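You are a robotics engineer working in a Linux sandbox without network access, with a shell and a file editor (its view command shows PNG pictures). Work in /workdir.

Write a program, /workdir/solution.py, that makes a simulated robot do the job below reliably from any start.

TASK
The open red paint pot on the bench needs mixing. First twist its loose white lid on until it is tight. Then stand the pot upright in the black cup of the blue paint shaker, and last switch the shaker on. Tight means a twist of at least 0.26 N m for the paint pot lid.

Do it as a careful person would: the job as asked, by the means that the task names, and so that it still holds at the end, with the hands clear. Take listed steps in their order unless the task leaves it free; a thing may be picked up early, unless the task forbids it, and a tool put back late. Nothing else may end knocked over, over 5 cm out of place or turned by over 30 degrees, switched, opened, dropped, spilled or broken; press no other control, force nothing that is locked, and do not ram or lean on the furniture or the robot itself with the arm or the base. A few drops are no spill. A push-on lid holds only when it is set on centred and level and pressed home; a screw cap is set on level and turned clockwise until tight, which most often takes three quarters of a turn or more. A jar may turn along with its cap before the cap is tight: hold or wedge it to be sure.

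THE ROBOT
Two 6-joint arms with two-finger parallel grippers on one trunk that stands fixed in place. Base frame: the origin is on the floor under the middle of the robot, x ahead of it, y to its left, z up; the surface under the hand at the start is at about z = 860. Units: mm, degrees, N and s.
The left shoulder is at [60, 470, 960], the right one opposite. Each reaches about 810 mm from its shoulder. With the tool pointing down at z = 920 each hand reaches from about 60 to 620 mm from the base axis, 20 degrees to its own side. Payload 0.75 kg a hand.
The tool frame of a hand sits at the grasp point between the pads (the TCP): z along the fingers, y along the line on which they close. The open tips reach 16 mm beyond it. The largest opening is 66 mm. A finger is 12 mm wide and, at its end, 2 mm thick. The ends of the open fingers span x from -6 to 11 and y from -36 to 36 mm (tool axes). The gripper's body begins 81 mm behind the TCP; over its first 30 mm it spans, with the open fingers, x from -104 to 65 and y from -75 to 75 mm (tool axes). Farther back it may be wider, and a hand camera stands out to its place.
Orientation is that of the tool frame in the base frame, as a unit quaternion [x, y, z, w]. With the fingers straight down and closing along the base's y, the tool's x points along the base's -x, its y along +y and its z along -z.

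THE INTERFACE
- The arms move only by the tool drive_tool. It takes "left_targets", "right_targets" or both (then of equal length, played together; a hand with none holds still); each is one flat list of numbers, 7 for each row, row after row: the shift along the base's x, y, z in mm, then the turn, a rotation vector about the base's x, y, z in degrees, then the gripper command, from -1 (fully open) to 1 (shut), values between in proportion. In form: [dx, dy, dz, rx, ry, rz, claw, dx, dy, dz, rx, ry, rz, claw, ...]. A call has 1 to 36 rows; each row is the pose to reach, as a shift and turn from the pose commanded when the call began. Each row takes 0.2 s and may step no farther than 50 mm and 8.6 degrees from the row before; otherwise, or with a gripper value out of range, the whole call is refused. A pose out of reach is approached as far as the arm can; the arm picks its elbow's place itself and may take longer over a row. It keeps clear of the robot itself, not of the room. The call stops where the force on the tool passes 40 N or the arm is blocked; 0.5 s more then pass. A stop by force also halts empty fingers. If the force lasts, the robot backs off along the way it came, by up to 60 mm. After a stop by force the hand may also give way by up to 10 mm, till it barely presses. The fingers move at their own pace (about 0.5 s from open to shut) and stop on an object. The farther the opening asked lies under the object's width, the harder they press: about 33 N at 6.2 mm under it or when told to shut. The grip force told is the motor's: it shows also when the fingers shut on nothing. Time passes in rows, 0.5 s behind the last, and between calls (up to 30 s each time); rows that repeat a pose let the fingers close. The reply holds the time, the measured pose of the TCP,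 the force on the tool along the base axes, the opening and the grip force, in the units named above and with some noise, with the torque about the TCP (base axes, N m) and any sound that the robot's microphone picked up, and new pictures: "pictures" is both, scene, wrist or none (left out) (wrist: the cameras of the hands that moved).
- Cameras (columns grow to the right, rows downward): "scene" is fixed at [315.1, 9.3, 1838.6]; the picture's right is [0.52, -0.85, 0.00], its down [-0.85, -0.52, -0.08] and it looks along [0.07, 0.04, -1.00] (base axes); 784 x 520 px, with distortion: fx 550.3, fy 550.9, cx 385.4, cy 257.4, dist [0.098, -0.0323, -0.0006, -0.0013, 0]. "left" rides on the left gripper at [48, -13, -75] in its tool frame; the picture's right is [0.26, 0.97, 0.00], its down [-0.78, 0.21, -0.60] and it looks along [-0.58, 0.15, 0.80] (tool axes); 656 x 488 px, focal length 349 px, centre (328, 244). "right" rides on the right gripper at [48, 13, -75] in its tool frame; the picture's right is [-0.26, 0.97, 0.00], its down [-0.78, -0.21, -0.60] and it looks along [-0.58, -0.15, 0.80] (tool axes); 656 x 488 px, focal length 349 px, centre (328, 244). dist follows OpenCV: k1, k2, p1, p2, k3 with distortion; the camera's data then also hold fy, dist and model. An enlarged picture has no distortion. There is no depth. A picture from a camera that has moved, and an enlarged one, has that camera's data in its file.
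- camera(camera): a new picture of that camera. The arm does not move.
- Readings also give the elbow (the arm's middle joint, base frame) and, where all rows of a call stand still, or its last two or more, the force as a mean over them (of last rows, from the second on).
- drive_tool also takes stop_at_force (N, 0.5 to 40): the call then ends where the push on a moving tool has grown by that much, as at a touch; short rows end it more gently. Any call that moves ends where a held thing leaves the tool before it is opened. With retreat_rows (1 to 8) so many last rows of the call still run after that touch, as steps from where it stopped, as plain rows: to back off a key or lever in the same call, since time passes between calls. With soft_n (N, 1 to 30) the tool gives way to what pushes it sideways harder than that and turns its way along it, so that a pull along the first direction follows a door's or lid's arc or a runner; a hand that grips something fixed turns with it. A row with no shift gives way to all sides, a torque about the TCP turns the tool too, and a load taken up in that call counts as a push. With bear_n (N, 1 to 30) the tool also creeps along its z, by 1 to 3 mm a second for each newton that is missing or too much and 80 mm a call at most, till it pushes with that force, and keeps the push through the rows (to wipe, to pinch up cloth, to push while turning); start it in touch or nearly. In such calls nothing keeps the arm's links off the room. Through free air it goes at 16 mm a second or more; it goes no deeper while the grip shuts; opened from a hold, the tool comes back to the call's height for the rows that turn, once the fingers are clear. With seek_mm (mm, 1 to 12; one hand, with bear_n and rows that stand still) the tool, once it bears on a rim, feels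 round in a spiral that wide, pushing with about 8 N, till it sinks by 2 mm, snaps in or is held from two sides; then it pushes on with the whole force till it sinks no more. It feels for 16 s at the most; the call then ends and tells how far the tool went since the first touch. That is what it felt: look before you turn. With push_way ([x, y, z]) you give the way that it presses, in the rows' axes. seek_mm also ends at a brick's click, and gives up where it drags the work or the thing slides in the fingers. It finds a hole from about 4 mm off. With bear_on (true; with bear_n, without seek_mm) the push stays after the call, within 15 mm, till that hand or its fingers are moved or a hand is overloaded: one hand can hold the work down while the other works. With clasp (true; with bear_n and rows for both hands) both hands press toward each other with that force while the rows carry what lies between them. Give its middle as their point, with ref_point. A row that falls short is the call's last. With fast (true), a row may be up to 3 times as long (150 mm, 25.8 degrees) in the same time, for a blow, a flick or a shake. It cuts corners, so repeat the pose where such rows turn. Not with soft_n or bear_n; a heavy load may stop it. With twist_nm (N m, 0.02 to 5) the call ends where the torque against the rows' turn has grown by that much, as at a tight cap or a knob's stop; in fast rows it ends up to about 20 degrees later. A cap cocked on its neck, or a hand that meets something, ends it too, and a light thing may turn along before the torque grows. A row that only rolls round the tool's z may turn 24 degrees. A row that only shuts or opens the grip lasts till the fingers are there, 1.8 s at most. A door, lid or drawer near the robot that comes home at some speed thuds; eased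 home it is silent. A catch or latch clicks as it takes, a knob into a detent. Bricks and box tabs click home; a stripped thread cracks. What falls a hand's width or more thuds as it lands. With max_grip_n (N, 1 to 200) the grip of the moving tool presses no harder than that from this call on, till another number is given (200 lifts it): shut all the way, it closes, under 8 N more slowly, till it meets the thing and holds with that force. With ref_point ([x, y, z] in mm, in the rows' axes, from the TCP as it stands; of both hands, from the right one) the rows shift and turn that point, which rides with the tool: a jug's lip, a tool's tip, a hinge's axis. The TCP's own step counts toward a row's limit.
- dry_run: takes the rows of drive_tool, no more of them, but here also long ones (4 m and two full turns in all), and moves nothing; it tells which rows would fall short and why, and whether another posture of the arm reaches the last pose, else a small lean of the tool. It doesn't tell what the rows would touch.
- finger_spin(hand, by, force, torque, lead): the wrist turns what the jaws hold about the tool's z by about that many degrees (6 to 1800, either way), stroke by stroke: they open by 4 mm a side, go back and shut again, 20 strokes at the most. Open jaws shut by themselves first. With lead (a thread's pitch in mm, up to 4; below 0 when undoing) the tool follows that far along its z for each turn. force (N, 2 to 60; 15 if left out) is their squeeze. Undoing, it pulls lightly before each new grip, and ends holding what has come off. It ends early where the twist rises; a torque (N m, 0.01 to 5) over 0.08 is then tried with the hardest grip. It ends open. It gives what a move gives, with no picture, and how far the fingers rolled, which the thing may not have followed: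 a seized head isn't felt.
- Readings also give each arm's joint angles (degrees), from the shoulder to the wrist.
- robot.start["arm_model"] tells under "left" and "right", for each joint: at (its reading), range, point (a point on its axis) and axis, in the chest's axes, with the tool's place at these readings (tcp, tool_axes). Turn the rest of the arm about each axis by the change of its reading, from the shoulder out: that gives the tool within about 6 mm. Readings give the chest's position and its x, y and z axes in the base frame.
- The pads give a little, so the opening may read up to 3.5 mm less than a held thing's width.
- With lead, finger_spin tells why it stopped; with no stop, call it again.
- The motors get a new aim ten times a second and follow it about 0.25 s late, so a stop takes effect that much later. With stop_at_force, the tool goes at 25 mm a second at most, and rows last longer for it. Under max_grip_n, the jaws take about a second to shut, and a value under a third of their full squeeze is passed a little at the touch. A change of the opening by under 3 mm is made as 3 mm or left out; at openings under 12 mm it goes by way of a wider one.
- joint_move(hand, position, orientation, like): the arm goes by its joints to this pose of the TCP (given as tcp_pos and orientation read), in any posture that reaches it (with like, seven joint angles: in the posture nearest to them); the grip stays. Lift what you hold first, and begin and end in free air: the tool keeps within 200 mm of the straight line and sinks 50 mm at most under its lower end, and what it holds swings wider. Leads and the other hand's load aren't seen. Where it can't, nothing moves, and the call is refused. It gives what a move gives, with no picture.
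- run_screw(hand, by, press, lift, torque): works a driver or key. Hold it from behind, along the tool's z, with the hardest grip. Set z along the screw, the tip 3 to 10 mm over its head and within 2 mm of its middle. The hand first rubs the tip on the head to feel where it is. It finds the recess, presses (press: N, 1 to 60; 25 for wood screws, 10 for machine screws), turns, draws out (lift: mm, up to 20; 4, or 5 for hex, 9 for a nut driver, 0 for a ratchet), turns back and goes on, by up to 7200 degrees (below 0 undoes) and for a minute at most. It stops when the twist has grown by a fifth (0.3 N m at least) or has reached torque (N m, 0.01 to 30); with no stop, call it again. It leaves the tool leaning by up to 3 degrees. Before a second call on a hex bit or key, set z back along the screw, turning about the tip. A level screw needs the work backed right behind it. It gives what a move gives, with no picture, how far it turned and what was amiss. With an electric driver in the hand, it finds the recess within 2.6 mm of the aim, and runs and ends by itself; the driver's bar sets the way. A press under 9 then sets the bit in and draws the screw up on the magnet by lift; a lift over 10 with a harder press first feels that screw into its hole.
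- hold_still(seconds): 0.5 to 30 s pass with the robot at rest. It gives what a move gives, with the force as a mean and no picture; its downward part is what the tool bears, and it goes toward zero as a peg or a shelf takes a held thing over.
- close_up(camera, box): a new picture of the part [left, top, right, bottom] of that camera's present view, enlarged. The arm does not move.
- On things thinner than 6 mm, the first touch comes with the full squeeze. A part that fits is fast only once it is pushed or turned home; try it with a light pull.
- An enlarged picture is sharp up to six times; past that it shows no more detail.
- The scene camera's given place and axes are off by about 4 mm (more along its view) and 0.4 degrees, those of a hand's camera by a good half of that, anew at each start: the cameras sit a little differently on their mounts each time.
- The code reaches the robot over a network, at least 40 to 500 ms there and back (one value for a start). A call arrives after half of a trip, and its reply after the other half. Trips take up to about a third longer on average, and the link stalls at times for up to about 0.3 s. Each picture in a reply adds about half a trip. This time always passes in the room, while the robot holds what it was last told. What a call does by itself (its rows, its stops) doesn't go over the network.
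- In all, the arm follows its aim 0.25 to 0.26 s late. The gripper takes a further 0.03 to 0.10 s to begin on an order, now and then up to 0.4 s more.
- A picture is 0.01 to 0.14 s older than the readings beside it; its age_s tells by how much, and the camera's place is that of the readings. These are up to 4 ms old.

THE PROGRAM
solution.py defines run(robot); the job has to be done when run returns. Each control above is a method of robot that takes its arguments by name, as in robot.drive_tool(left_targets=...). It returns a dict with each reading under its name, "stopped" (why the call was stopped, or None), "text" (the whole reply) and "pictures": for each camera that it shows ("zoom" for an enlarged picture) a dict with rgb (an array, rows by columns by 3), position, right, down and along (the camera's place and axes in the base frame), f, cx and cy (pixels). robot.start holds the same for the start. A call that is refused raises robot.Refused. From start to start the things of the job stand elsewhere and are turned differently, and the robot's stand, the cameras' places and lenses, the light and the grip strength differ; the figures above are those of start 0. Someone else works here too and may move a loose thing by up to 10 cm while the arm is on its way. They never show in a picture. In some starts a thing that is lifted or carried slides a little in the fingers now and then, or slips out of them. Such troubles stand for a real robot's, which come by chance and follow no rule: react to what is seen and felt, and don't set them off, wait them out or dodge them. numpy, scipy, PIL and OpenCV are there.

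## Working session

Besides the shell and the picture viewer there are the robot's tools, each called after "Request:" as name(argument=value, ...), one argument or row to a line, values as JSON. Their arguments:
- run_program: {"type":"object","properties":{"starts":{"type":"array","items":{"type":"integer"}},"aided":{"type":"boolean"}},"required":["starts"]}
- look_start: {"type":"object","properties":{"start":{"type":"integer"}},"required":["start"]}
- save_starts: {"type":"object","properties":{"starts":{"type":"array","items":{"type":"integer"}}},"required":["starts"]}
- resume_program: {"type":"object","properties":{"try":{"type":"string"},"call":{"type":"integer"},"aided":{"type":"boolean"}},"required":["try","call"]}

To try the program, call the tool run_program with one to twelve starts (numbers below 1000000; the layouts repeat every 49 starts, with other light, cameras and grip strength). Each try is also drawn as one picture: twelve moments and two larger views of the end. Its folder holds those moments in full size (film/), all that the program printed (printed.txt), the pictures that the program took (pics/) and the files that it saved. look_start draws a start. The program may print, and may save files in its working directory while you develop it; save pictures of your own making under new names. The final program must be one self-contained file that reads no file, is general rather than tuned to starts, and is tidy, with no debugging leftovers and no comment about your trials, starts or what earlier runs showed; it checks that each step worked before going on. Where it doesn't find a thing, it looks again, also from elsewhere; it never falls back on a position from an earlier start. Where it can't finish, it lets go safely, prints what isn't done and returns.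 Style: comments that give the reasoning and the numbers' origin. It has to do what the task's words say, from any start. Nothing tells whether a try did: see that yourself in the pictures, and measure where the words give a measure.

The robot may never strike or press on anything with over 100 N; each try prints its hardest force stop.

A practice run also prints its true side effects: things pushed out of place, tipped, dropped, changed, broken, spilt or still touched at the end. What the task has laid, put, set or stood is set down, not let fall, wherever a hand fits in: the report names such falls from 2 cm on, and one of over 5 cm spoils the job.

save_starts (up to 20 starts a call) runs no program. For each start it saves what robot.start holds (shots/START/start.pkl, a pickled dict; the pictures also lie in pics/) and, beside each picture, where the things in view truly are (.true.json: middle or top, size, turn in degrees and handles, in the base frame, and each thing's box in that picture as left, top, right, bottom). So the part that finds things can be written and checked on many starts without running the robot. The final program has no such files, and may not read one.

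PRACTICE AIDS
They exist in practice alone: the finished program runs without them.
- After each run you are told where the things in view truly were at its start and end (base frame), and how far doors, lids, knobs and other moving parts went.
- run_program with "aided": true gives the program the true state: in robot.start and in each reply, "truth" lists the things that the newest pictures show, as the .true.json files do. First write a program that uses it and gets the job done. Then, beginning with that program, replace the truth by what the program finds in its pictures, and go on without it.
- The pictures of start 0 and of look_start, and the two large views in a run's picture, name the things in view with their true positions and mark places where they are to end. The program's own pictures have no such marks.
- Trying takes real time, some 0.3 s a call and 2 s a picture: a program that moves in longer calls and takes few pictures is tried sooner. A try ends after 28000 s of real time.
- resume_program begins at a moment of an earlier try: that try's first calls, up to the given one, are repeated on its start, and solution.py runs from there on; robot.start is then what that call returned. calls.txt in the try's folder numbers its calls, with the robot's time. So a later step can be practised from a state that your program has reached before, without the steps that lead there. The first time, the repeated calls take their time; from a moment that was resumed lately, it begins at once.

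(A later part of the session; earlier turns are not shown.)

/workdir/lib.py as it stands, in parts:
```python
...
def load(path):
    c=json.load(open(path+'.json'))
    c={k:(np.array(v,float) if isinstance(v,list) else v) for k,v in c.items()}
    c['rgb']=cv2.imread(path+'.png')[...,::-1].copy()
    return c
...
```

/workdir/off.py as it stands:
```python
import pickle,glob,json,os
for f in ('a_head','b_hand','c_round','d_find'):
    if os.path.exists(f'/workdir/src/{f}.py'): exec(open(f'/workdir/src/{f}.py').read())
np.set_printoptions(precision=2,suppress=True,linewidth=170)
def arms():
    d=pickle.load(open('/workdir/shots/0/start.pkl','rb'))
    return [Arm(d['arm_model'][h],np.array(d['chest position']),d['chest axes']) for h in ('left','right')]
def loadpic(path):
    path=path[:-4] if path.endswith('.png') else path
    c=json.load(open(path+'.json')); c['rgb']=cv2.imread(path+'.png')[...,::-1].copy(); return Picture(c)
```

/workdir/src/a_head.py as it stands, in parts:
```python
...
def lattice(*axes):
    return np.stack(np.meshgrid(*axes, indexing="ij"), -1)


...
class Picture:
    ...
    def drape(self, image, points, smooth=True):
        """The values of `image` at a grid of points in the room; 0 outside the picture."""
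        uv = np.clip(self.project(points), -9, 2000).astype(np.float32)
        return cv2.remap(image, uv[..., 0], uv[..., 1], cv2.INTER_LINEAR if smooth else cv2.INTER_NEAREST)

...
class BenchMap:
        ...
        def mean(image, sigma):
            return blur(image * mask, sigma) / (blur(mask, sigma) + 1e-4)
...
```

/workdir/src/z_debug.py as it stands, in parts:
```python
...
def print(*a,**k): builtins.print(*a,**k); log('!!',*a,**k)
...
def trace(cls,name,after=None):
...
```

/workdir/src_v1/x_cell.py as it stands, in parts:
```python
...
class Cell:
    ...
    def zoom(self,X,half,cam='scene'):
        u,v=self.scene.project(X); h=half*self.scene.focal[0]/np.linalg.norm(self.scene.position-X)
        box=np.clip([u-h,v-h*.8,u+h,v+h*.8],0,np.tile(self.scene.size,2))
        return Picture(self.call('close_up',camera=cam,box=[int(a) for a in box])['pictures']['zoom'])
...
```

Request:
run_program(
  starts=[24,34,39,40,41,42,43,45,47,48],
  aided=true,
)

```text
start 24: the program ran to its end; ended at 332 s after 234 calls; force stops 0; side effects: none; picture: runs/039_start24/film.png
truly, at the start (base frame, mm): paint pot middle [309.0, 185.0, 882.0], turned 145.0 degrees; paint shaker cup seat top [608.0, -20.0, 930.0], turned -90.0 degrees; paint shaker mode switch middle [530.0, -48.0, 887.0], turned to -0.0 degrees (shut 0.0, open 40.0); unpainted owl figure middle [380.0, 250.0, 894.0], turned -90.0 degrees; paint pot lid middle [430.0, 66.0, 903.0], turned -85.0 degrees; paint pot middle [430.0, 66.0, 882.0], turned -85.0 degrees; paint pot lid middle [450.0, 150.0, 866.0], turned 180.0 degrees; paint pot lid middle [365.0, -24.0, 903.0], turned -60.0 degrees; spray booth fan switch middle [435.0, -545.0, 896.0], turned to -0.0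 degrees (shut 0.0, open 40.0); paint pot middle [365.0, -24.0, 882.0], turned -60.0 degrees; ultrasonic cleaner start key middle [546.0, 145.0, 902.0], slid to -0.0 (shut 0.0, open 3.0); sponge middle [350.0, -630.0, 876.0]; plinth middle [370.0, 400.0, 871.0], turned -90.0 degrees; spray booth turntable middle [560.0, -361.0, 880.0], turned to 0.0 degrees (shut 0.0, open 360.0); plinth middle [370.0, 480.0, 871.0], turned -90.0 degrees; cleaner tank middle [665.0, 200.0, 955.0], turned -180.0 degrees
truly, at the end (base frame, mm): paint pot middle [606.0, -19.0, 952.0], turned -35.0 degrees; paint shaker cup seat top [608.0, -20.0, 930.0], turned -90.0 degrees; paint shaker mode switch middle [529.0, -48.0, 899.0], turned to 39.9 degrees (shut 0.0, open 40.0); unpainted cat figure middle [350.0, -170.0, 892.0], turned -80.0 degrees; paint pot lid middle [365.0, -24.0, 903.0], turned -60.0 degrees; paint pot middle [365.0, -24.0, 882.0], turned -60.0 degrees; bench drill power switch middle [535.0, 470.0, 1094.0], turned to -0.0 degrees (shut 0.0, open 40.0); bench drill feed lever middle [551.0, 414.0, 1182.0], turned to -0.0 degrees (shut 0.0, open 60.0); plinth middle [370.0, 480.0, 871.0], turned -90.0 degrees; plinth middle [370.0, 400.0, 871.0], turned -90.0 degrees; filament spool middle [380.0, 635.0, 883.0], turned -40.0 degrees; paint pot lid middle [430.0, 66.0, 903.0], turned -85.0 degrees; bench drill quill middle [580.0, 470.0, 1027.0], slid to 0.0 (shut 0.0, open 56.0); paint pot middle [430.0, 66.0, 882.0], turned -85.0 degrees; unpainted owl figure middle [380.0, 250.0, 894.0], turned -90.0 degrees; bench drill chuck middle [580.0, 470.0, 992.0], turned to -0.0 degrees (shut 0.0, open 360.0)
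truly, parts that move: paint shaker mode switch turns from 0 (shut) to 40 (open) degrees: -0 at the start, -0 to 40 on the way, 39.9 at the end; spray booth fan switch turns from 0 (shut) to 40 (open) degrees: -0 at the start, -0 to -0 on the way, -0 at the end; ultrasonic cleaner start key slides from 0 (shut) to 3 (open) mm: -0 at the start, -0 to -0 on the way, -0 at the end; spray booth turntable turns from 0 (shut) to 360 (open) degrees: 0 at the start, 0 to 0 on the way, 0 at the end; paint shaker cup slides from 0 (shut) to 4 (open) mm: -0 at the start, -0 to 0.1 on the way, 0 at the end; bench drill quill slides from 0 (shut) to 56 (open) mm: 0 at the start, 0 to 0 on the way, 0 at the end; bench drill chuck turns from 0 (shut) to 360 (open) degrees: -0 at the start, -0 to -0 on the way, -0 at the end; bench drill bit slides from 0 (shut) to 14 (open) mm: -0 at the start, -0 to -0 on the way, -0 at the end
Done: the lid is tight, the pot stands in the cup and the shaker runs.

start 34: the program ran to its end; ended at 319 s after 230 calls; force stops 0; side effects: none; picture: runs/039_start34/film.png
truly, at the start (base frame, mm): paint pot middle [317.0, 255.0, 882.0], turned -40.0 degrees; paint shaker cup seat top [608.0, 30.0, 930.0], turned -90.0 degrees; paint shaker mode switch middle [530.0, 2.0, 887.0], turned to -0.0 degrees (shut 0.0, open 40.0); unpainted owl figure middle [380.0, 300.0, 894.0], turned -90.0 degrees; spray booth fan switch middle [435.0, -495.0, 896.0], turned to -0.0 degrees (shut 0.0, open 40.0); bench drill feed lever middle [551.0, 464.0, 1182.0], turned to -0.0 degrees (shut 0.0, open 60.0); paint pot lid middle [430.0, 125.0, 903.0], turned -85.0 degrees; sponge middle [350.0, -580.0, 876.0]; paint pot lid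 middle [450.0, 200.0, 866.0], turned 180.0 degrees; plinth middle [370.0, 450.0, 871.0], turned -90.0 degrees; paint pot middle [430.0, 125.0, 882.0], turned -85.0 degrees; ultrasonic cleaner start key middle [546.0, 195.0, 902.0], slid to -0.0 (shut 0.0, open 3.0); paint pot lid middle [365.0, 35.0, 903.0], turned -60.0 degrees; paint pot middle [365.0, 35.0, 882.0], turned -60.0 degrees; plinth middle [370.0, 530.0, 871.0], turned -90.0 degrees; bench drill quill middle [580.0, 520.0, 1027.0], slid to 0.0 (shut 0.0, open 56.0)
truly, at the end (base frame, mm): paint pot middle [606.0, 29.0, 952.0], turned 123.0 degrees; paint shaker cup seat top [608.0, 32.0, 930.0], turned -91.0 degrees; paint shaker mode switch middle [529.0, 3.0, 899.0], turned to 39.9 degrees (shut 0.0, open 40.0); unpainted cat figure middle [350.0, -120.0, 892.0], turned -80.0 degrees; bench drill power switch middle [535.0, 520.0, 1094.0], turned to -0.0 degrees (shut 0.0, open 40.0); bench drill feed lever middle [551.0, 464.0, 1182.0], turned to -0.0 degrees (shut 0.0, open 60.0); paint pot lid middle [365.0, 35.0, 903.0], turned -60.0 degrees; plinth middle [370.0, 450.0, 871.0], turned -90.0 degrees; plinth middle [370.0, 530.0, 871.0], turned -90.0 degrees; paint pot middle [365.0, 35.0, 882.0], turned -60.0 degrees; unpainted owl figure middle [380.0, 300.0, 894.0], turned -90.0 degrees; bench drill quill middle [580.0, 520.0, 1027.0], slid to 0.0 (shut 0.0, open 56.0); bench drill chuck middle [580.0, 520.0, 992.0], turned to -0.0 degrees (shut 0.0, open 360.0); filament spool middle [380.0, 685.0, 883.0], turned -40.0 degrees; paint pot lid middle [430.0, 125.0, 903.0], turned -85.0 degrees; paint pot lid middle [606.0, 29.0, 973.0], turned 87.0 degrees
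truly, parts that move: paint shaker mode switch turns from 0 (shut) to 40 (open) degrees: -0 at the start, -0 to 40 on the way, 39.9 at the end; spray booth fan switch turns from 0 (shut) to 40 (open) degrees: -0 at the start, -0 to -0 on the way, -0 at the end; bench drill feed lever turns from 0 (shut) to 60 (open) degrees: -0 at the start, -0 to -0 on the way, -0 at the end; ultrasonic cleaner start key slides from 0 (shut) to 3 (open) mm: -0 at the start, -0 to -0 on the way, -0 at the end; bench drill quill slides from 0 (shut) to 56 (open) mm: 0 at the start, 0 to 0 on the way, 0 at the end; bench drill chuck turns from 0 (shut) to 360 (open) degrees: -0 at the start, -0 to -0 on the way, -0 at the end; bench drill bit slides from 0 (shut) to 14 (open) mm: -0 at the start, -0 to -0 on the way, -0 at the end; spray booth turntable turns from 0 (shut) to 360 (open) degrees: 0 at the start, 0 to 0 on the way, 0 at the end
Done: the lid is tight, the pot stands in the cup and the shaker runs.

start 39: the program ran to its end; ended at 335 s after 243 calls; force stops 0; side effects: none; picture: runs/039_start39/film.png
truly, at the start (base frame, mm): paint pot middle [312.0, 68.0, 882.0], turned 25.0 degrees; paint shaker cup seat top [608.0, -20.0, 930.0], turned -90.0 degrees; paint shaker mode switch middle [530.0, -48.0, 887.0], turned to -0.0 degrees (shut 0.0, open 40.0); paint pot lid middle [365.0, -108.0, 903.0], turned -60.0 degrees; paint pot middle [365.0, -108.0, 882.0], turned -60.0 degrees; unpainted cat figure middle [350.0, -170.0, 892.0], turned -80.0 degrees; paint pot lid middle [430.0, -18.0, 903.0], turned -85.0 degrees; unpainted owl figure middle [380.0, 250.0, 894.0], turned -90.0 degrees; paint pot middle [430.0, -18.0, 882.0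], turned -85.0 degrees; paint pot lid middle [450.0, 150.0, 866.0], turned 180.0 degrees; bench drill feed lever middle [551.0, 414.0, 1182.0], turned to -0.0 degrees (shut 0.0, open 60.0); plinth middle [370.0, 400.0, 871.0], turned -90.0 degrees; ultrasonic cleaner start key middle [546.0, 145.0, 902.0], slid to -0.0 (shut 0.0, open 3.0); bench drill power switch middle [535.0, 470.0, 1094.0], turned to -0.0 degrees (shut 0.0, open 40.0); paint shaker cup middle [608.0, -20.0, 933.0], slid to -0.0 (shut 0.0, open 4.0); paint shaker middle [600.0, -20.0, 890.0], turned -90.0 degrees
truly, at the end (base frame, mm): paint pot middle [607.0, -22.0, 952.0], turned -148.0 degrees; paint shaker cup seat top [607.0, -20.0, 930.0], turned -91.0 degrees; paint shaker mode switch middle [529.0, -46.0, 899.0], turned to 39.9 degrees (shut 0.0, open 40.0); unpainted cat figure middle [350.0, -170.0, 892.0], turned -80.0 degrees; paint pot lid middle [365.0, -108.0, 903.0], turned -60.0 degrees; paint pot middle [365.0, -108.0, 882.0], turned -60.0 degrees; bench drill power switch middle [535.0, 470.0, 1094.0], turned to -0.0 degrees (shut 0.0, open 40.0); bench drill feed lever middle [551.0, 414.0, 1182.0], turned to -0.0 degrees (shut 0.0, open 60.0); paint pot lid middle [430.0, -18.0, 903.0], turned -85.0 degrees; plinth middle [370.0, 480.0, 871.0], turned -90.0 degrees; paint pot middle [430.0, -18.0, 882.0], turned -85.0 degrees; plinth middle [370.0, 400.0, 871.0], turned -90.0 degrees; filament spool middle [380.0, 635.0, 883.0], turned -40.0 degrees; bench drill quill middle [580.0, 470.0, 1027.0], slid to 0.0 (shut 0.0, open 56.0); unpainted owl figure middle [380.0, 250.0, 894.0], turned -90.0 degrees; bench drill chuck middle [580.0, 470.0, 992.0], turned to -0.0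 degrees (shut 0.0, open 360.0)
truly, parts that move: paint shaker mode switch turns from 0 (shut) to 40 (open) degrees: -0 at the start, -0 to 40 on the way, 39.9 at the end; bench drill feed lever turns from 0 (shut) to 60 (open) degrees: -0 at the start, -0 to -0 on the way, -0 at the end; ultrasonic cleaner start key slides from 0 (shut) to 3 (open) mm: -0 at the start, -0 to -0 on the way, -0 at the end; bench drill power switch turns from 0 (shut) to 40 (open) degrees: -0 at the start, -0 to -0 on the way, -0 at the end; paint shaker cup slides from 0 (shut) to 4 (open) mm: -0 at the start, -0 to 1.1 on the way, 0.1 at the end; spray booth fan switch turns from 0 (shut) to 40 (open) degrees: -0 at the start, -0 to -0 on the way, -0 at the end; spray booth turntable turns from 0 (shut) to 360 (open) degrees: 0 at the start, 0 to 0 on the way, 0 at the end; paint shaker shaft slides from -3 (shut) to 3 (open) mm: 0 at the start, -2.8 to 1.8 on the way, 1.3 at the end
Done: the lid is tight, the pot stands in the cup and the shaker runs.

start 40: the program ran to its end; ended at 384 s after 252 calls; force stops 0; side effects: none; picture: runs/039_start40/film.png
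truly, at the start (base frame, mm): paint pot middle [377.0, 206.0, 882.0], turned -8.0 degrees; paint shaker cup seat top [608.0, 30.0, 930.0], turned -90.0 degrees; paint shaker mode switch middle [530.0, 2.0, 887.0], turned to -0.0 degrees (shut 0.0, open 40.0); unpainted owl figure middle [380.0, 300.0, 894.0], turned -90.0 degrees; paint pot lid middle [430.0, 132.0, 903.0], turned -85.0 degrees; paint pot lid middle [365.0, 42.0, 903.0], turned -60.0 degrees; paint pot middle [430.0, 132.0, 882.0], turned -85.0 degrees; spray booth fan switch middle [435.0, -495.0, 896.0], turned to -0.0 degrees (shut 0.0, open 40.0); paint pot middle [365.0, 42.0, 882.0], turned -60.0 degrees; paint pot lid middle [450.0, 200.0, 866.0], turned 180.0 degrees; sponge middle [350.0, -580.0, 876.0]; ultrasonic cleaner start key middle [546.0, 195.0, 902.0], slid to -0.0 (shut 0.0, open 3.0); plinth middle [370.0, 450.0, 871.0], turned -90.0 degrees; bench drill feed lever middle [551.0, 464.0, 1182.0], turned to -0.0 degrees (shut 0.0, open 60.0); unpainted cat figure middle [350.0, -120.0, 892.0], turned -80.0 degrees; sanding block middle [540.0, -630.0, 874.0], turned -10.0 degrees
truly, at the end (base frame, mm): paint pot middle [605.0, 33.0, 952.0], turned 170.0 degrees; paint shaker cup seat top [608.0, 30.0, 930.0], turned -91.0 degrees; paint shaker mode switch middle [529.0, 3.0, 899.0], turned to 39.9 degrees (shut 0.0, open 40.0); unpainted cat figure middle [350.0, -120.0, 892.0], turned -80.0 degrees; bench drill power switch middle [535.0, 520.0, 1094.0], turned to -0.0 degrees (shut 0.0, open 40.0); bench drill feed lever middle [551.0, 464.0, 1182.0], turned to -0.0 degrees (shut 0.0, open 60.0); plinth middle [370.0, 450.0, 871.0], turned -90.0 degrees; paint pot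 lid middle [365.0, 42.0, 903.0], turned -60.0 degrees; plinth middle [370.0, 530.0, 871.0], turned -90.0 degrees; paint pot middle [365.0, 42.0, 882.0], turned -60.0 degrees; unpainted owl figure middle [380.0, 300.0, 894.0], turned -90.0 degrees; bench drill quill middle [580.0, 520.0, 1027.0], slid to 0.0 (shut 0.0, open 56.0); spray booth turntable middle [560.0, -311.0, 880.0], turned to 0.0 degrees (shut 0.0, open 360.0); bench drill chuck middle [580.0, 520.0, 992.0], turned to -0.0 degrees (shut 0.0, open 360.0); filament spool middle [380.0, 685.0, 883.0], turned -40.0 degrees; spray booth fan switch middle [435.0, -495.0, 896.0], turned to -0.0 degrees (shut 0.0, open 40.0)
truly, parts that move: paint shaker mode switch turns from 0 (shut) to 40 (open) degrees: -0 at the start, -0 to 40 on the way, 39.9 at the end; spray booth fan switch turns from 0 (shut) to 40 (open) degrees: -0 at the start, -0 to -0 on the way, -0 at the end; ultrasonic cleaner start key slides from 0 (shut) to 3 (open) mm: -0 at the start, -0 to -0 on the way, -0 at the end; bench drill feed lever turns from 0 (shut) to 60 (open) degrees: -0 at the start, -0 to -0 on the way, -0 at the end; bench drill power switch turns from 0 (shut) to 40 (open) degrees: -0 at the start, -0 to -0 on the way, -0 at the end; bench drill quill slides from 0 (shut) to 56 (open) mm: 0 at the start, 0 to 0 on the way, 0 at the end; bench drill chuck turns from 0 (shut) to 360 (open) degrees: -0 at the start, -0 to -0 on the way, -0 at the end; bench drill bit slides from 0 (shut) to 14 (open) mm: -0 at the start, -0 to -0 on the way, -0 at the end
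Trouble: the lid isn't to be seen.
Done: the lid is tight, the pot stands in the cup and the shaker runs.

start 41: the program ran to its end; ended at 386 s after 235 calls; force stops 0; side effects: none; picture: runs/039_start41/film.png
truly, at the start (base frame, mm): paint pot middle [356.0, 232.0, 882.0], turned -6.0 degrees; paint shaker cup seat top [608.0, 30.0, 930.0], turned -90.0 degrees; paint shaker mode switch middle [530.0, 2.0, 887.0], turned to -0.0 degrees (shut 0.0, open 40.0); paint pot lid middle [312.0, -10.0, 903.0], turned -60.0 degrees; paint pot middle [312.0, -10.0, 882.0], turned -60.0 degrees; unpainted cat figure middle [350.0, -120.0, 892.0], turned -80.0 degrees; unpainted owl figure middle [380.0, 300.0, 894.0], turned -90.0 degrees; paint pot lid middle [377.0, 80.0, 903.0], turned -85.0 degrees; paint pot middle [377.0, 80.0, 882.0], turned -85.0 degrees; paint pot lid middle [450.0, 200.0, 866.0], turned 180.0 degrees; ultrasonic cleaner start key middle [546.0, 195.0, 902.0], slid to -0.0 (shut 0.0, open 3.0); plinth middle [370.0, 450.0, 871.0], turned -90.0 degrees; paint shaker cup middle [608.0, 30.0, 933.0], slid to -0.0 (shut 0.0, open 4.0); bench drill feed lever middle [552.0, 464.0, 1182.0], turned to -0.0 degrees (shut 0.0, open 60.0); paint shaker middle [600.0, 30.0, 890.0], turned -90.0 degrees; bench drill power switch middle [535.0, 520.0, 1094.0], turned to -0.0 degrees (shut 0.0, open 40.0)
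truly, at the end (base frame, mm): paint pot middle [606.0, 26.0, 952.0], turned 168.0 degrees; paint shaker cup seat top [607.0, 28.0, 930.0], turned -91.0 degrees; paint shaker mode switch middle [528.0, 4.0, 899.0], turned to 39.9 degrees (shut 0.0, open 40.0); unpainted cat figure middle [350.0, -120.0, 892.0], turned -80.0 degrees; paint pot lid middle [312.0, -10.0, 903.0], turned -60.0 degrees; paint pot middle [312.0, -10.0, 882.0], turned -60.0 degrees; bench drill feed lever middle [552.0, 464.0, 1182.0], turned to -0.0 degrees (shut 0.0, open 60.0); bench drill power switch middle [535.0, 520.0, 1094.0], turned to -0.0 degrees (shut 0.0, open 40.0); plinth middle [370.0, 450.0, 871.0], turned -90.0 degrees; plinth middle [370.0, 530.0, 871.0], turned -90.0 degrees; unpainted owl figure middle [380.0, 300.0, 894.0], turned -90.0 degrees; paint pot lid middle [377.0, 80.0, 903.0], turned -85.0 degrees; bench drill quill middle [580.0, 520.0, 1027.0], slid to 0.0 (shut 0.0, open 56.0); paint pot middle [377.0, 80.0, 882.0], turned -85.0 degrees; bench drill chuck middle [580.0, 520.0, 992.0], turned to -0.0 degrees (shut 0.0, open 360.0); filament spool middle [380.0, 685.0, 883.0], turned -40.0 degrees
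truly, parts that move: paint shaker mode switch turns from 0 (shut) to 40 (open) degrees: -0 at the start, -0 to 40 on the way, 39.9 at the end; ultrasonic cleaner start key slides from 0 (shut) to 3 (open) mm: -0 at the start, -0 to -0 on the way, -0 at the end; paint shaker cup slides from 0 (shut) to 4 (open) mm: -0 at the start, -0 to 0.2 on the way, -0 at the end; bench drill feed lever turns from 0 (shut) to 60 (open) degrees: -0 at the start, -0 to -0 on the way, -0 at the end; bench drill power switch turns from 0 (shut) to 40 (open) degrees: -0 at the start, -0 to -0 on the way, -0 at the end; spray booth fan switch turns from 0 (shut) to 40 (open) degrees: -0 at the start, -0 to -0 on the way, -0 at the end; bench drill quill slides from 0 (shut) to 56 (open) mm: 0 at the start, 0 to 0 on the way, 0 at the end; bench drill chuck turns from 0 (shut) to 360 (open) degrees: -0 at the start, -0 to -0 on the way, -0 at the end
Done: the lid is tight, the pot stands in the cup and the shaker runs.

start 42: the program ran to its end; ended at 459 s after 271 calls; force stops 0; side effects: none; picture: runs/039_start42/film.png
truly, at the start (base frame, mm): paint pot middle [329.0, 179.0, 882.0], turned 140.0 degrees; paint shaker cup seat top [608.0, 80.0, 930.0], turned -90.0 degrees; paint shaker mode switch middle [530.0, 52.0, 887.0], turned to -0.0 degrees (shut 0.0, open 40.0); unpainted owl figure middle [380.0, 350.0, 894.0], turned -90.0 degrees; unpainted cat figure middle [350.0, -70.0, 892.0], turned -80.0 degrees; paint pot lid middle [430.0, 202.0, 903.0], turned -85.0 degrees; paint pot lid middle [365.0, 112.0, 903.0], turned -60.0 degrees; paint pot middle [430.0, 202.0, 882.0], turned -85.0 degrees; paint pot lid middle [450.0, 250.0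, 866.0], turned 180.0 degrees; paint pot middle [365.0, 112.0, 882.0], turned -60.0 degrees; ultrasonic cleaner start key middle [546.0, 245.0, 902.0], slid to -0.0 (shut 0.0, open 3.0); plinth middle [370.0, 500.0, 871.0], turned -90.0 degrees; paint shaker cup middle [608.0, 80.0, 933.0], slid to -0.0 (shut 0.0, open 4.0); cleaner tank middle [665.0, 300.0, 955.0], turned 180.0 degrees; ultrasonic cleaner middle [650.0, 300.0, 895.0], turned -90.0 degrees; plinth middle [370.0, 580.0, 871.0], turned -90.0 degrees
truly, at the end (base frame, mm): paint pot middle [605.0, 76.0, 952.0], turned -35.0 degrees; paint shaker cup seat top [608.0, 78.0, 930.0], turned -91.0 degrees; paint shaker mode switch middle [529.0, 53.0, 899.0], turned to 39.9 degrees (shut 0.0, open 40.0); unpainted cat figure middle [350.0, -70.0, 892.0], turned -80.0 degrees; bench drill feed lever middle [552.0, 514.0, 1182.0], turned to -0.0 degrees (shut 0.0, open 60.0); bench drill power switch middle [535.0, 570.0, 1094.0], turned to -0.0 degrees (shut 0.0, open 40.0); plinth middle [370.0, 500.0, 871.0], turned -90.0 degrees; unpainted owl figure middle [380.0, 350.0, 894.0], turned -90.0 degrees; plinth middle [370.0, 580.0, 871.0], turned -90.0 degrees; spray booth turntable middle [560.0, -261.0, 880.0], turned to 0.0 degrees (shut 0.0, open 360.0); bench drill quill middle [580.0, 570.0, 1027.0], slid to 0.0 (shut 0.0, open 56.0); paint pot lid middle [365.0, 112.0, 903.0], turned -60.0 degrees; bench drill chuck middle [580.0, 570.0, 992.0], turned to -0.0 degrees (shut 0.0, open 360.0); paint pot middle [365.0, 112.0, 882.0], turned -60.0 degrees; filament spool middle [380.0, 735.0, 883.0], turned -40.0 degrees; spray booth middle [600.0, -280.0, 1042.0], turned -90.0 degrees
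truly, parts that move: paint shaker mode switch turns from 0 (shut) to 40 (open) degrees: -0 at the start, -0 to 40 on the way, 39.9 at the end; ultrasonic cleaner start key slides from 0 (shut) to 3 (open) mm: -0 at the start, -0 to -0 on the way, -0 at the end; paint shaker cup slides from 0 (shut) to 4 (open) mm: -0 at the start, -0 to 0.2 on the way, -0 at the end; spray booth turntable turns from 0 (shut) to 360 (open) degrees: 0 at the start, 0 to 0 on the way, 0 at the end; paint shaker shaft slides from -3 (shut) to 3 (open) mm: 0 at the start, -3 to 0.1 on the way, -2.9 at the end; figure bench second top drawer slides from 0 (shut) to 400 (open) mm: 0 at the start, 0 to 0 on the way, 0 at the end; spray booth fan switch turns from 0 (shut) to 40 (open) degrees: -0 at the start, -0 to -0 on the way, -0 at the end; bench drill quill slides from 0 (shut) to 56 (open) mm: 0 at the start, 0 to 0 on the way, 0 at the end
Trouble: the lid isn't to be seen.
Done: the lid is tight, the pot stands in the cup and the shaker runs.

start 43: the program ran to its end; ended at 361 s after 232 calls; force stops 0; side effects: none; picture: runs/039_start43/film.png
truly, at the start (base frame, mm): paint pot middle [383.0, 83.0, 882.0], turned -157.0 degrees; paint shaker cup seat top [608.0, -20.0, 930.0], turned -90.0 degrees; paint shaker mode switch middle [530.0, -48.0, 887.0], turned to -0.0 degrees (shut 0.0, open 40.0); paint pot lid middle [332.0, -60.0, 903.0], turned -60.0 degrees; paint pot middle [332.0, -60.0, 882.0], turned -60.0 degrees; unpainted cat figure middle [350.0, -170.0, 892.0], turned -80.0 degrees; unpainted owl figure middle [380.0, 250.0, 894.0], turned -90.0 degrees; paint pot lid middle [397.0, 30.0, 903.0], turned -85.0 degrees; paint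 pot middle [397.0, 30.0, 882.0], turned -85.0 degrees; paint pot lid middle [450.0, 150.0, 866.0], turned 180.0 degrees; bench drill feed lever middle [551.0, 414.0, 1182.0], turned to -0.0 degrees (shut 0.0, open 60.0); ultrasonic cleaner start key middle [546.0, 145.0, 902.0], slid to -0.0 (shut 0.0, open 3.0); plinth middle [370.0, 400.0, 871.0], turned -90.0 degrees; bench drill power switch middle [535.0, 470.0, 1094.0], turned to -0.0 degrees (shut 0.0, open 40.0); paint shaker cup middle [608.0, -20.0, 933.0], slid to -0.0 (shut 0.0, open 4.0); paint shaker middle [600.0, -20.0, 890.0], turned -90.0 degrees
truly, at the end (base frame, mm): paint pot middle [606.0, -20.0, 952.0], turned 25.0 degrees; paint shaker cup seat top [608.0, -23.0, 930.0], turned -90.0 degrees; paint shaker mode switch middle [529.0, -48.0, 899.0], turned to 39.9 degrees (shut 0.0, open 40.0); unpainted cat figure middle [350.0, -170.0, 892.0], turned -80.0 degrees; paint pot lid middle [332.0, -60.0, 903.0], turned -60.0 degrees; paint pot middle [332.0, -60.0, 882.0], turned -60.0 degrees; bench drill power switch middle [535.0, 470.0, 1094.0], turned to -0.0 degrees (shut 0.0, open 40.0); bench drill feed lever middle [551.0, 414.0, 1182.0], turned to -0.0 degrees (shut 0.0, open 60.0); plinth middle [370.0, 480.0, 871.0], turned -90.0 degrees; plinth middle [370.0, 400.0, 871.0], turned -90.0 degrees; paint pot lid middle [397.0, 30.0, 903.0], turned -85.0 degrees; paint pot middle [397.0, 30.0, 882.0], turned -85.0 degrees; bench drill quill middle [580.0, 470.0, 1027.0], slid to 0.0 (shut 0.0, open 56.0); filament spool middle [380.0, 635.0, 883.0], turned -40.0 degrees; unpainted owl figure middle [380.0, 250.0, 894.0], turned -90.0 degrees; bench drill chuck middle [580.0, 470.0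, 992.0], turned to -0.0 degrees (shut 0.0, open 360.0)
truly, parts that move: paint shaker mode switch turns from 0 (shut) to 40 (open) degrees: -0 at the start, -0 to 40 on the way, 39.9 at the end; bench drill feed lever turns from 0 (shut) to 60 (open) degrees: -0 at the start, -0 to -0 on the way, -0 at the end; ultrasonic cleaner start key slides from 0 (shut) to 3 (open) mm: -0 at the start, -0 to -0 on the way, -0 at the end; bench drill power switch turns from 0 (shut) to 40 (open) degrees: -0 at the start, -0 to -0 on the way, -0 at the end; paint shaker cup slides from 0 (shut) to 4 (open) mm: -0 at the start, -0 to 2.7 on the way, -0 at the end; spray booth fan switch turns from 0 (shut) to 40 (open) degrees: -0 at the start, -0 to -0 on the way, -0 at the end; bench drill quill slides from 0 (shut) to 56 (open) mm: 0 at the start, 0 to 0 on the way, 0 at the end; bench drill chuck turns from 0 (shut) to 360 (open) degrees: -0 at the start, -0 to -0 on the way, -0 at the end
Done: the lid is tight, the pot stands in the cup and the shaker runs.

start 45: the program ran to its end; ended at 395 s after 243 calls; force stops 0; side effects: none; picture: runs/039_start45/film.png
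truly, at the start (base frame, mm): paint pot middle [320.0, 202.0, 882.0], turned -154.0 degrees; paint shaker cup seat top [608.0, 30.0, 930.0], turned -90.0 degrees; paint shaker mode switch middle [530.0, 2.0, 887.0], turned to -0.0 degrees (shut 0.0, open 40.0); paint pot lid middle [320.0, -10.0, 903.0], turned -60.0 degrees; paint pot middle [320.0, -10.0, 882.0], turned -60.0 degrees; unpainted cat figure middle [350.0, -120.0, 892.0], turned -80.0 degrees; unpainted owl figure middle [380.0, 300.0, 894.0], turned -90.0 degrees; paint pot lid middle [385.0, 80.0, 903.0], turned -85.0 degrees; paint pot middle [385.0, 80.0, 882.0], turned -85.0 degrees; paint pot lid middle [450.0, 200.0, 866.0], turned 180.0 degrees; ultrasonic cleaner start key middle [546.0, 195.0, 902.0], slid to -0.0 (shut 0.0, open 3.0); plinth middle [370.0, 450.0, 871.0], turned -90.0 degrees; bench drill feed lever middle [552.0, 464.0, 1182.0], turned to -0.0 degrees (shut 0.0, open 60.0); paint shaker cup middle [608.0, 30.0, 933.0], slid to -0.0 (shut 0.0, open 4.0); paint shaker middle [600.0, 30.0, 890.0], turned -90.0 degrees; bench drill power switch middle [535.0, 520.0, 1094.0], turned to -0.0 degrees (shut 0.0, open 40.0)
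truly, at the end (base frame, mm): paint pot middle [608.0, 35.0, 952.0], turned 30.0 degrees; paint shaker cup seat top [608.0, 32.0, 930.0], turned -90.0 degrees; paint shaker mode switch middle [529.0, 2.0, 899.0], turned to 39.9 degrees (shut 0.0, open 40.0); unpainted cat figure middle [350.0, -120.0, 892.0], turned -80.0 degrees; paint pot lid middle [320.0, -10.0, 903.0], turned -60.0 degrees; bench drill feed lever middle [552.0, 464.0, 1182.0], turned to -0.0 degrees (shut 0.0, open 60.0); bench drill power switch middle [535.0, 520.0, 1094.0], turned to -0.0 degrees (shut 0.0, open 40.0); paint pot middle [320.0, -10.0, 882.0], turned -60.0 degrees; plinth middle [370.0, 450.0, 871.0], turned -90.0 degrees; plinth middle [370.0, 530.0, 871.0], turned -90.0 degrees; unpainted owl figure middle [380.0, 300.0, 894.0], turned -90.0 degrees; bench drill quill middle [580.0, 520.0, 1027.0], slid to 0.0 (shut 0.0, open 56.0); paint pot lid middle [385.0, 80.0, 903.0], turned -85.0 degrees; bench drill chuck middle [580.0, 520.0, 992.0], turned to -0.0 degrees (shut 0.0, open 360.0); paint pot middle [385.0, 80.0, 882.0], turned -85.0 degrees; filament spool middle [380.0, 685.0, 883.0], turned -40.0 degrees
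truly, parts that move: paint shaker mode switch turns from 0 (shut) to 40 (open) degrees: -0 at the start, -0 to 40 on the way, 39.9 at the end; ultrasonic cleaner start key slides from 0 (shut) to 3 (open) mm: -0 at the start, -0 to -0 on the way, -0 at the end; bench drill feed lever turns from 0 (shut) to 60 (open) degrees: -0 at the start, -0 to -0 on the way, -0 at the end; paint shaker cup slides from 0 (shut) to 4 (open) mm: -0 at the start, -0 to 0.1 on the way, -0 at the end; bench drill power switch turns from 0 (shut) to 40 (open) degrees: -0 at the start, -0 to -0 on the way, -0 at the end; spray booth fan switch turns from 0 (shut) to 40 (open) degrees: -0 at the start, -0 to -0 on the way, -0 at the end; spray booth turntable turns from 0 (shut) to 360 (open) degrees: 0 at the start, 0 to 0 on the way, 0 at the end; paint shaker shaft slides from -3 (shut) to 3 (open) mm: 0 at the start, -3 to 2.9 on the way, 0.4 at the end
Done: the lid is tight, the pot stands in the cup and the shaker runs.

start 47: the program ran to its end; ended at 388 s after 232 calls; force stops 0; side effects: none; picture: runs/039_start47/film.png
truly, at the start (base frame, mm): paint pot middle [422.0, 155.0, 882.0], turned -3.0 degrees; paint shaker cup seat top [608.0, 30.0, 930.0], turned -90.0 degrees; paint shaker mode switch middle [530.0, 2.0, 887.0], turned to -0.0 degrees (shut 0.0, open 40.0); paint pot lid middle [325.0, -10.0, 903.0], turned -60.0 degrees; unpainted cat figure middle [350.0, -120.0, 892.0], turned -80.0 degrees; paint pot middle [325.0, -10.0, 882.0], turned -60.0 degrees; unpainted owl figure middle [380.0, 300.0, 894.0], turned -90.0 degrees; paint pot lid middle [390.0, 80.0, 903.0], turned -85.0 degrees; paint pot middle [390.0, 80.0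, 882.0], turned -85.0 degrees; paint pot lid middle [450.0, 200.0, 866.0], turned 180.0 degrees; ultrasonic cleaner start key middle [546.0, 195.0, 902.0], slid to -0.0 (shut 0.0, open 3.0); plinth middle [370.0, 450.0, 871.0], turned -90.0 degrees; paint shaker cup middle [608.0, 30.0, 933.0], slid to -0.0 (shut 0.0, open 4.0); paint shaker middle [600.0, 30.0, 890.0], turned -90.0 degrees; cleaner tank middle [665.0, 250.0, 955.0], turned -180.0 degrees; ultrasonic cleaner middle [650.0, 250.0, 895.0], turned -90.0 degrees
truly, at the end (base frame, mm): paint pot middle [608.0, 30.0, 952.0], turned 172.0 degrees; paint shaker cup seat top [608.0, 32.0, 930.0], turned -91.0 degrees; paint shaker mode switch middle [529.0, 3.0, 899.0], turned to 39.9 degrees (shut 0.0, open 40.0); unpainted cat figure middle [350.0, -120.0, 892.0], turned -80.0 degrees; paint pot lid middle [325.0, -10.0, 903.0], turned -60.0 degrees; bench drill feed lever middle [551.0, 464.0, 1182.0], turned to -0.0 degrees (shut 0.0, open 60.0); bench drill power switch middle [535.0, 520.0, 1094.0], turned to -0.0 degrees (shut 0.0, open 40.0); paint pot middle [325.0, -10.0, 882.0], turned -60.0 degrees; plinth middle [370.0, 450.0, 871.0], turned -90.0 degrees; plinth middle [370.0, 530.0, 871.0], turned -90.0 degrees; unpainted owl figure middle [380.0, 300.0, 894.0], turned -90.0 degrees; paint pot lid middle [390.0, 80.0, 903.0], turned -85.0 degrees; bench drill quill middle [580.0, 520.0, 1027.0], slid to 0.0 (shut 0.0, open 56.0); paint pot middle [390.0, 80.0, 882.0], turned -85.0 degrees; bench drill chuck middle [580.0, 520.0, 992.0], turned to -0.0 degrees (shut 0.0, open 360.0); filament spool middle [380.0, 685.0, 883.0], turned -40.0 degrees
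truly, parts that move: paint shaker mode switch turns from 0 (shut) to 40 (open) degrees: -0 at the start, -0 to 40 on the way, 39.9 at the end; ultrasonic cleaner start key slides from 0 (shut) to 3 (open) mm: -0 at the start, -0 to -0 on the way, -0 at the end; paint shaker cup slides from 0 (shut) to 4 (open) mm: -0 at the start, -0 to 0.1 on the way, -0 at the end; spray booth fan switch turns from 0 (shut) to 40 (open) degrees: -0 at the start, -0 to -0 on the way, -0 at the end; spray booth turntable turns from 0 (shut) to 360 (open) degrees: 0 at the start, 0 to 0 on the way, 0 at the end; paint shaker shaft slides from -3 (shut) to 3 (open) mm: 0 at the start, -3 to 0.1 on the way, -2.7 at the end; bench drill quill slides from 0 (shut) to 56 (open) mm: 0 at the start, 0 to 0 on the way, 0 at the end; bench drill chuck turns from 0 (shut) to 360 (open) degrees: -0 at the start, -0 to -0 on the way, -0 at the end
Done: the lid is tight, the pot stands in the cup and the shaker runs.

start 48: the program ran to its end; ended at 360 s after 226 calls; force stops 0; side effects: none; picture: runs/039_start48/film.png
truly, at the start (base frame, mm): paint pot middle [328.0, 168.0, 882.0], turned 78.0 degrees; paint shaker cup seat top [608.0, 30.0, 930.0], turned -90.0 degrees; paint shaker mode switch middle [530.0, 2.0, 887.0], turned to -0.0 degrees (shut 0.0, open 40.0); paint pot lid middle [324.0, -10.0, 903.0], turned -60.0 degrees; paint pot middle [324.0, -10.0, 882.0], turned -60.0 degrees; unpainted cat figure middle [350.0, -120.0, 892.0], turned -80.0 degrees; unpainted owl figure middle [380.0, 300.0, 894.0], turned -90.0 degrees; paint pot lid middle [389.0, 80.0, 903.0], turned -85.0 degrees; paint pot middle [389.0, 80.0, 882.0], turned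 -85.0 degrees; paint pot lid middle [450.0, 200.0, 866.0], turned 180.0 degrees; ultrasonic cleaner start key middle [546.0, 195.0, 902.0], slid to -0.0 (shut 0.0, open 3.0); plinth middle [370.0, 450.0, 871.0], turned -90.0 degrees; bench drill feed lever middle [551.0, 464.0, 1182.0], turned to -0.0 degrees (shut 0.0, open 60.0); paint shaker cup middle [608.0, 30.0, 933.0], slid to -0.0 (shut 0.0, open 4.0); paint shaker middle [600.0, 30.0, 890.0], turned -90.0 degrees; bench drill power switch middle [535.0, 520.0, 1094.0], turned to -0.0 degrees (shut 0.0, open 40.0)
truly, at the end (base frame, mm): paint pot middle [610.0, 31.0, 952.0], turned -111.0 degrees; paint shaker cup seat top [608.0, 33.0, 930.0], turned -90.0 degrees; paint shaker mode switch middle [529.0, 2.0, 899.0], turned to 39.8 degrees (shut 0.0, open 40.0); unpainted cat figure middle [350.0, -120.0, 892.0], turned -80.0 degrees; paint pot lid middle [324.0, -10.0, 903.0], turned -60.0 degrees; bench drill feed lever middle [551.0, 464.0, 1182.0], turned to -0.0 degrees (shut 0.0, open 60.0); paint pot middle [324.0, -10.0, 882.0], turned -60.0 degrees; bench drill power switch middle [535.0, 520.0, 1094.0], turned to -0.0 degrees (shut 0.0, open 40.0); plinth middle [370.0, 450.0, 871.0], turned -90.0 degrees; plinth middle [370.0, 530.0, 871.0], turned -90.0 degrees; unpainted owl figure middle [380.0, 300.0, 894.0], turned -90.0 degrees; paint pot lid middle [389.0, 80.0, 903.0], turned -85.0 degrees; bench drill quill middle [580.0, 520.0, 1027.0], slid to 0.0 (shut 0.0, open 56.0); paint pot middle [389.0, 80.0, 882.0], turned -85.0 degrees; bench drill chuck middle [580.0, 520.0, 992.0], turned to -0.0 degrees (shut 0.0, open 360.0); filament spool middle [380.0, 685.0, 883.0], turned -40.0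 degrees
truly, parts that move: paint shaker mode switch turns from 0 (shut) to 40 (open) degrees: -0 at the start, -0 to 39.8 on the way, 39.8 at the end; ultrasonic cleaner start key slides from 0 (shut) to 3 (open) mm: -0 at the start, -0 to -0 on the way, -0 at the end; bench drill feed lever turns from 0 (shut) to 60 (open) degrees: -0 at the start, -0 to -0 on the way, -0 at the end; paint shaker cup slides from 0 (shut) to 4 (open) mm: -0 at the start, -0 to -0 on the way, -0 at the end; bench drill power switch turns from 0 (shut) to 40 (open) degrees: -0 at the start, -0 to -0 on the way, -0 at the end; spray booth fan switch turns from 0 (shut) to 40 (open) degrees: -0 at the start, -0 to -0 on the way, -0 at the end; bench drill quill slides from 0 (shut) to 56 (open) mm: 0 at the start, 0 to 0 on the way, 0 at the end; bench drill chuck turns from 0 (shut) to 360 (open) degrees: -0 at the start, -0 to -0 on the way, -0 at the end
Done: the lid is tight, the pot stands in the cup and the shaker runs.
```

```bash
cd /workdir && cp solution.py src_v1/solution_039.py; cp -r src src_v2; python3 rep.py 039_start40 039_start42 039_start43 039_start39; for s in 39 24 43 47; do echo $s; grep -A8 "grip left 1[0-9]\." runs/039_start$s/trace.txt | grep -E "sw|grip|click" | cut -c1-120; done; grep -B8 -m1 '!! Trouble' runs/039_start40/trace.txt | cut -c1-170; grep -m4 -A4 "> find_lid" runs/039_start42/trace.txt | cut -c1-170
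```

```text
== 039_start39
SURVEY0 
 PICK15 sink6.5/13 touch0.6 gl28.3 START_39 {238 dz36 t0} sink4.7/16 {25 dz22 t1} lookl(0.53_4.2)_STALE mouth=0.15 
 TO_MEE66 HOLD_B70 settle7 gr29.7 T[.03 .02 .05] REGRIP91 sink-2.4/8 gl28.3 T[.05 .04 .05 .03 .09 .10 .12 .09 .08 .09 .26 .31 .40 .08 .06 .04] REGRIP125 {132 dz21 t2} sink0.6/13 gl28.3 T[.35 .43] REGRIP150 {137 dz21 t2} sink-1.5/5 gl28.3 
 STAND_166 cd-0.8,-0.3 cd1.7,1.8 fd-0.3,-0.5 sink-4.2/17 SURVEY192 cd-0.1,0.1 SWITCH211 gl12.2 ['heard: click'] SURVEY230 
 !! Done: the lid is tight, the pot stands in the cup and the shaker runs.
== 039_start40
SURVEY0 
 PICK15 sink7.8/11 touch-0.7 gl28.4 START_36 {182 dz38 t0} sink6.0/11 {328 dz22 t1} lookl(0.36_3.4)_STALE mouth=0.31 
 TO_MEE55 HOLD_B59 gr28.1 T[.00 .04 .02] REGRIP72 sink-1.3/10 gl28.7 T[.12 .15 .11 .12 .08 .05 .10 .10 .10 .08 .16 .36 -.01 .03 -.01] REGRIP107 {77 dz21 t0} sink0.6/9 gl28.4 T[.41] REGRIP128 sink-0.9/11 gl28.7 
 STAND_148 cd-0.8,-0.1 cd0.1,-1.4 fd-0.3,-0. sink0.4/17 SURVEY174 cd-0.1,0. SWITCH193 gl11.9 ['heard: click'] SURVEY210 ['left hand out of reach, approached as far as the arm can: row 6 (row {0 dz21 t0} lid=0.35 ['left hand out of reach, approached as far as the arm can: row 6 (row 
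 !! Trouble: the lid isn't to be seen. SURVEY239 
 !! Done: the lid is tight, the pot stands in the cup and the shaker runs.
== 039_start42
SURVEY0 
 PICK15 sink6.4/16 touch0.9 gl28.3 START_42 {303 dz40 t0} sink5.8/15 {91 dz23 t1} lookl(0.39_4.4)_STALE mouth=0.16 
 TO_MEE66 HOLD_B70 gr28.4 T[.03 -.01 .04] REGRIP88 sink-1.5/12 gl28.4 T[.11 .06 .12 .11 .07 .06 .08 .04 .03 .05 .23 .31 .37 .08 -.00 .11] REGRIP127 {198 dz21 t1} sink0.1/16 gl28.6 T[.37 .47] REGRIP156 {202 dz21 t1} sink-1.7/7 gl28.4 
 STAND_172 cd-0.8,-0.3 cd1.3,-0.2 fd-0.3,-0.5 sink-0.3/14 SURVEY193 cd-0.1,0.1 SWITCH212 gl11.5 ['heard: click'] SURVEY230 ['left hand out of reach, approached as far as the arm can: row 6 (row {0 dz21 t0} lid=0.36 ['left hand out of reach, approached as far as the arm can: row 6 (row 
 !! Trouble: the lid isn't to be seen. SURVEY259 
 !! Done: the lid is tight, the pot stands in the cup and the shaker runs.
== 039_start43
SURVEY0 
 PICK15 sink7.7/13 touch-0.6 gl28.5 START_39 {50 dz34 t0} sink5.8/21 {197 dz22 t1} mouth=0.3 
 TO_MEE69 HOLD_B73 gr28.8 T[.02 .02 -.01] REGRIP87 sink-0.1/9 gl28.5 T[.03 .04 .10 .05 .06 .11 .16 .14 .15 .13 .19 .30 .36 .04 .02 .04] REGRIP120 {302 dz21 t3} sink0.6/7 gl28.5 T[.29 .32 .37] REGRIP140 {306 dz21 t2} sink-2.6/11 gl29.1 
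 STAND_159 cd-0.8,1. cup=0.34 cd2.4,1.9 fd-0.1,-0.7 sink-2.9/17 SURVEY186 SWITCH205 gl11.7 ['heard: click'] SURVEY219 
 !! Done: the lid is tight, the pot stands in the cup and the shaker runs.
39
    grip left 12.2 F 10.2 at [524.8 -49.7 892.5]
      sw [524.  -48.9 893. ] F [-6.9  9.1 -8.4] w 12.2 elbow 46
      sw [523.2 -48.  895.8] F [-10.4  15.   -9.9] w 12.6 elbow 45
      sw [523.1 -47.9 900.9] F [-12.5  17.1 -10.2] w 12.9 elbow 44
  [228 drive_tool] ['heard: click']
      sw [523.8 -47.6 906.3] F [-15.3  19.7 -12.4] w 12.9 elbow 43
      sw [524.4 -47.9 908.1] F [ 0.2 -0.1 -5.5] w 33.9 elbow 43
24
    grip left 13.0 F 7.9 at [535.9 -53.  894. ]
      sw [535.2 -52.6 894.7] F [-7.6 11.3 -3.8] w 13.0 elbow 45
      sw [535.  -52.5 899. ] F [-16.5  21.   -9.1] w 13.6 elbow 44
      sw [534.7 -52.  901. ] F [-11.4  13.  -10.4] w 13.9 elbow 43
      sw [536.6 -52.1 908.3] F [-7.2  8.  -7.7] w 14.8 elbow 42
  [220 drive_tool] ['heard: click']
      sw [537.  -52.7 909.4] F [ 4.8 -6.3 -4.3] w 33.6 elbow 42
43
    grip left 11.7 F 8.9 at [529.4 -34.9 891.3]
      sw [529.4 -34.8 891.4] F [-5.4  6.4 -3.9] w 11.7 elbow 47
      sw [528.3 -33.6 893.6] F [-16.7  22.5  -6.8] w 12.0 elbow 46
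      sw [527.8 -33.1 897.9] F [-18.8  25.5  -7.4] w 12.6 elbow 45
      sw [528.  -33.3 901.4] F [-16.3  21.5  -7.4] w 12.9 elbow 44
      sw [529.  -33.  905.8] F [-10.3  13.9  -7. ] w 13.2 elbow 44
  [218 drive_tool] ['heard: click']
      sw [528.1 -34.  906.2] F [-1.9  3.7 -4.1] w 34.2 elbow 43
47
    grip left 11.8 F 11.4 at [523.6   2.1 895. ]
      sw [523.2   2.6 895.3] F [-14.5  15.9  -5.7] w 11.8 elbow 46
      sw [522.5   3.5 897.9] F [-19.2  20.7  -8.2] w 11.8 elbow 46
      sw [522.3   3.6 905.3] F [-15.5  16.2  -4.6] w 12.7 elbow 44
      sw [523.    3.8 908.8] F [-17.9  20.6  -6.3] w 12.8 elbow 43
  [216 drive_tool] ['heard: click']
      sw [523.6   4.  913.5] F [-20.3  23.8  -8.9] w 12.7 elbow 42
      sw [524.3   2.8 915.8] F [-11.1  13.4  -4.4] w 33.7 elbow 42
    look 235 left (0.69 0.8)  at [ 279.2  160.1 1055.5] shift [-0.7 -2.2  1.8] tilt [-2.2 -0.8  3. ] w 45.5
  [236 drive_tool] ['left hand out of reach, approached as far as the arm can: row 6 (row 6: the arm is stretched; short by 14.0 mm and 0.0 degrees)']
        truth []
    look 237 left (0.71 0.8)  at [ 279.5   -8.5 1058.8] shift [-0.5 -3.8  4.4] tilt [-2.5 -0.5  2.8] w 45.5
        truth [('pot lid', [365.0, 42.0, 903.0], -60.0, 0), ('pot', [365.0, 42.0, 882.0], -60.0, 0)]
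    look 239 left (0.71 0.8)  at [350.2  65.7 983.7] shift [-0.2 -3.3  1.9] tilt [-2.4 -0.7  3. ] w 45.5
      fit lid_score [366.9  45.  904.2] d [0.1 0.5 0. ] 0.97
      red -0.23
!! Trouble: the lid isn't to be seen.
> find_lid 13 t=25 6.5
        truth [('pot lid', [450.0, 250.0, 866.0], 180.0, 0)]
    look 15 left (0.74 0.7)  at [448.5 241.3 992.5] shift [ 0.5 -5.7 -0.1] tilt [-2.4  0.5  4. ] w 46.1
      fit lid_score [451.  245.1 866.5] d [ 0.2 -0.2  0. ] 0.97
> pick 15 t=32 [451.  245.1 866.5] 0.0
--
> find_lid 247 t=412 44.2
        truth [('pot lid', [430.0, 202.0, 903.0], -85.0, 0), ('pot', [430.0, 202.0, 882.0], -85.0, 0)]
    look 249 left (0.65 1.0)  at [427.5 196.4 987.8] shift [-0.5 -5.3  0.3] tilt [-2.4  0.6  3.9] w 46.1
      fit lid_score [429.6 198.2 904.2] d [-0.7  1.   0. ] 0.81
      red 0.0
```

```bash
cd /workdir && cat > t8.py <<'E'
from off import *
import json,re
span=np.arange(-24,24.1,0.5)
for d in ['runs/039_start40','runs/039_start42']:
    T=open(d+'/trace.txt').read()
    c=np.array(re.findall(r'fit cup_score \[(.*?)\]',T)[0].split(),float); top=np.append(c[:2],979.2)
    print(re.findall(r'fit cup_score \[(.*?)\] d.*? (\S+)\n    find_shaker',T))
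    fs=sorted(glob.glob(d+'/pics/*zoom.png')); F=[json.load(open(f[:-4]+'.json'))['f'] for f in fs]
    for f,x in zip(fs,F):
        if x>0.9*max(F):
            p=loadpic(f); pts=top+lattice(span,span,[0])[:,:,0]
            w=p.rgb.min(-1); white=p.drape(w,pts)>2.2*np.median(w)
            print(f[-12:],round(white.sum()/4/707,2),(pts[white].mean(0)-top)[:2],end=' | ')
    print()
E
python3 t8.py
```

```text
[('610.3  33.4 937. ', '0.95'), ('609.9  33.2 937. ', '0.75'), ('609.5  36.4 937. ', '0.75'), ('609.5  35.9 937. ', '0.72')]
219_zoom.png 1.33 [-4.97 -2.76] | 220_zoom.png 1.33 [-4.98 -2.74] | 221_zoom.png 1.33 [-4.97 -2.76] | 222_zoom.png 1.33 [-4.97 -2.76] | 223_zoom.png 1.33 [-4.96 -2.75] | 224_zoom.png 1.33 [-4.96 -2.76] | 225_zoom.png 1.33 [-4.97 -2.76] | 226_zoom.png 1.33 [-4.97 -2.77] | 227_zoom.png 1.33 [-4.96 -2.76] | 257_zoom.png 1.3 [-6.58 -6.12] | 289_zoom.png 1.3 [-6.78  4.97] | 290_zoom.png 1.3 [-6.74 -2.05] | 291_zoom.png 1.3 [-6.77  3.55] | 
[('607.6  75.9 937. ', '0.98'), ('607.6  75.9 937. ', '0.81'), ('607.1  73.4 937. ', '0.82'), ('607.2  73.9 937. ', '0.81')]
240_zoom.png 1.19 [-3.66 -0.1 ] | 241_zoom.png 1.2 [-3.73 -0.09] | 242_zoom.png 1.19 [-3.64 -0.09] | 243_zoom.png 1.2 [-3.69 -0.07] | 244_zoom.png 1.2 [-3.7  -0.07] | 245_zoom.png 1.2 [-3.7  -0.09] | 246_zoom.png 1.2 [-3.71 -0.06] | 247_zoom.png 1.19 [-3.69 -0.09] | 248_zoom.png 1.2 [-3.71 -0.07] | 280_zoom.png 1.15 [-5.73  6.  ] | 310_zoom.png 1.15 [-5.81  0.97] | 311_zoom.png 1.15 [-5.61 -0.56] | 312_zoom.png 1.15 [-5.68  1.27] | 
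```

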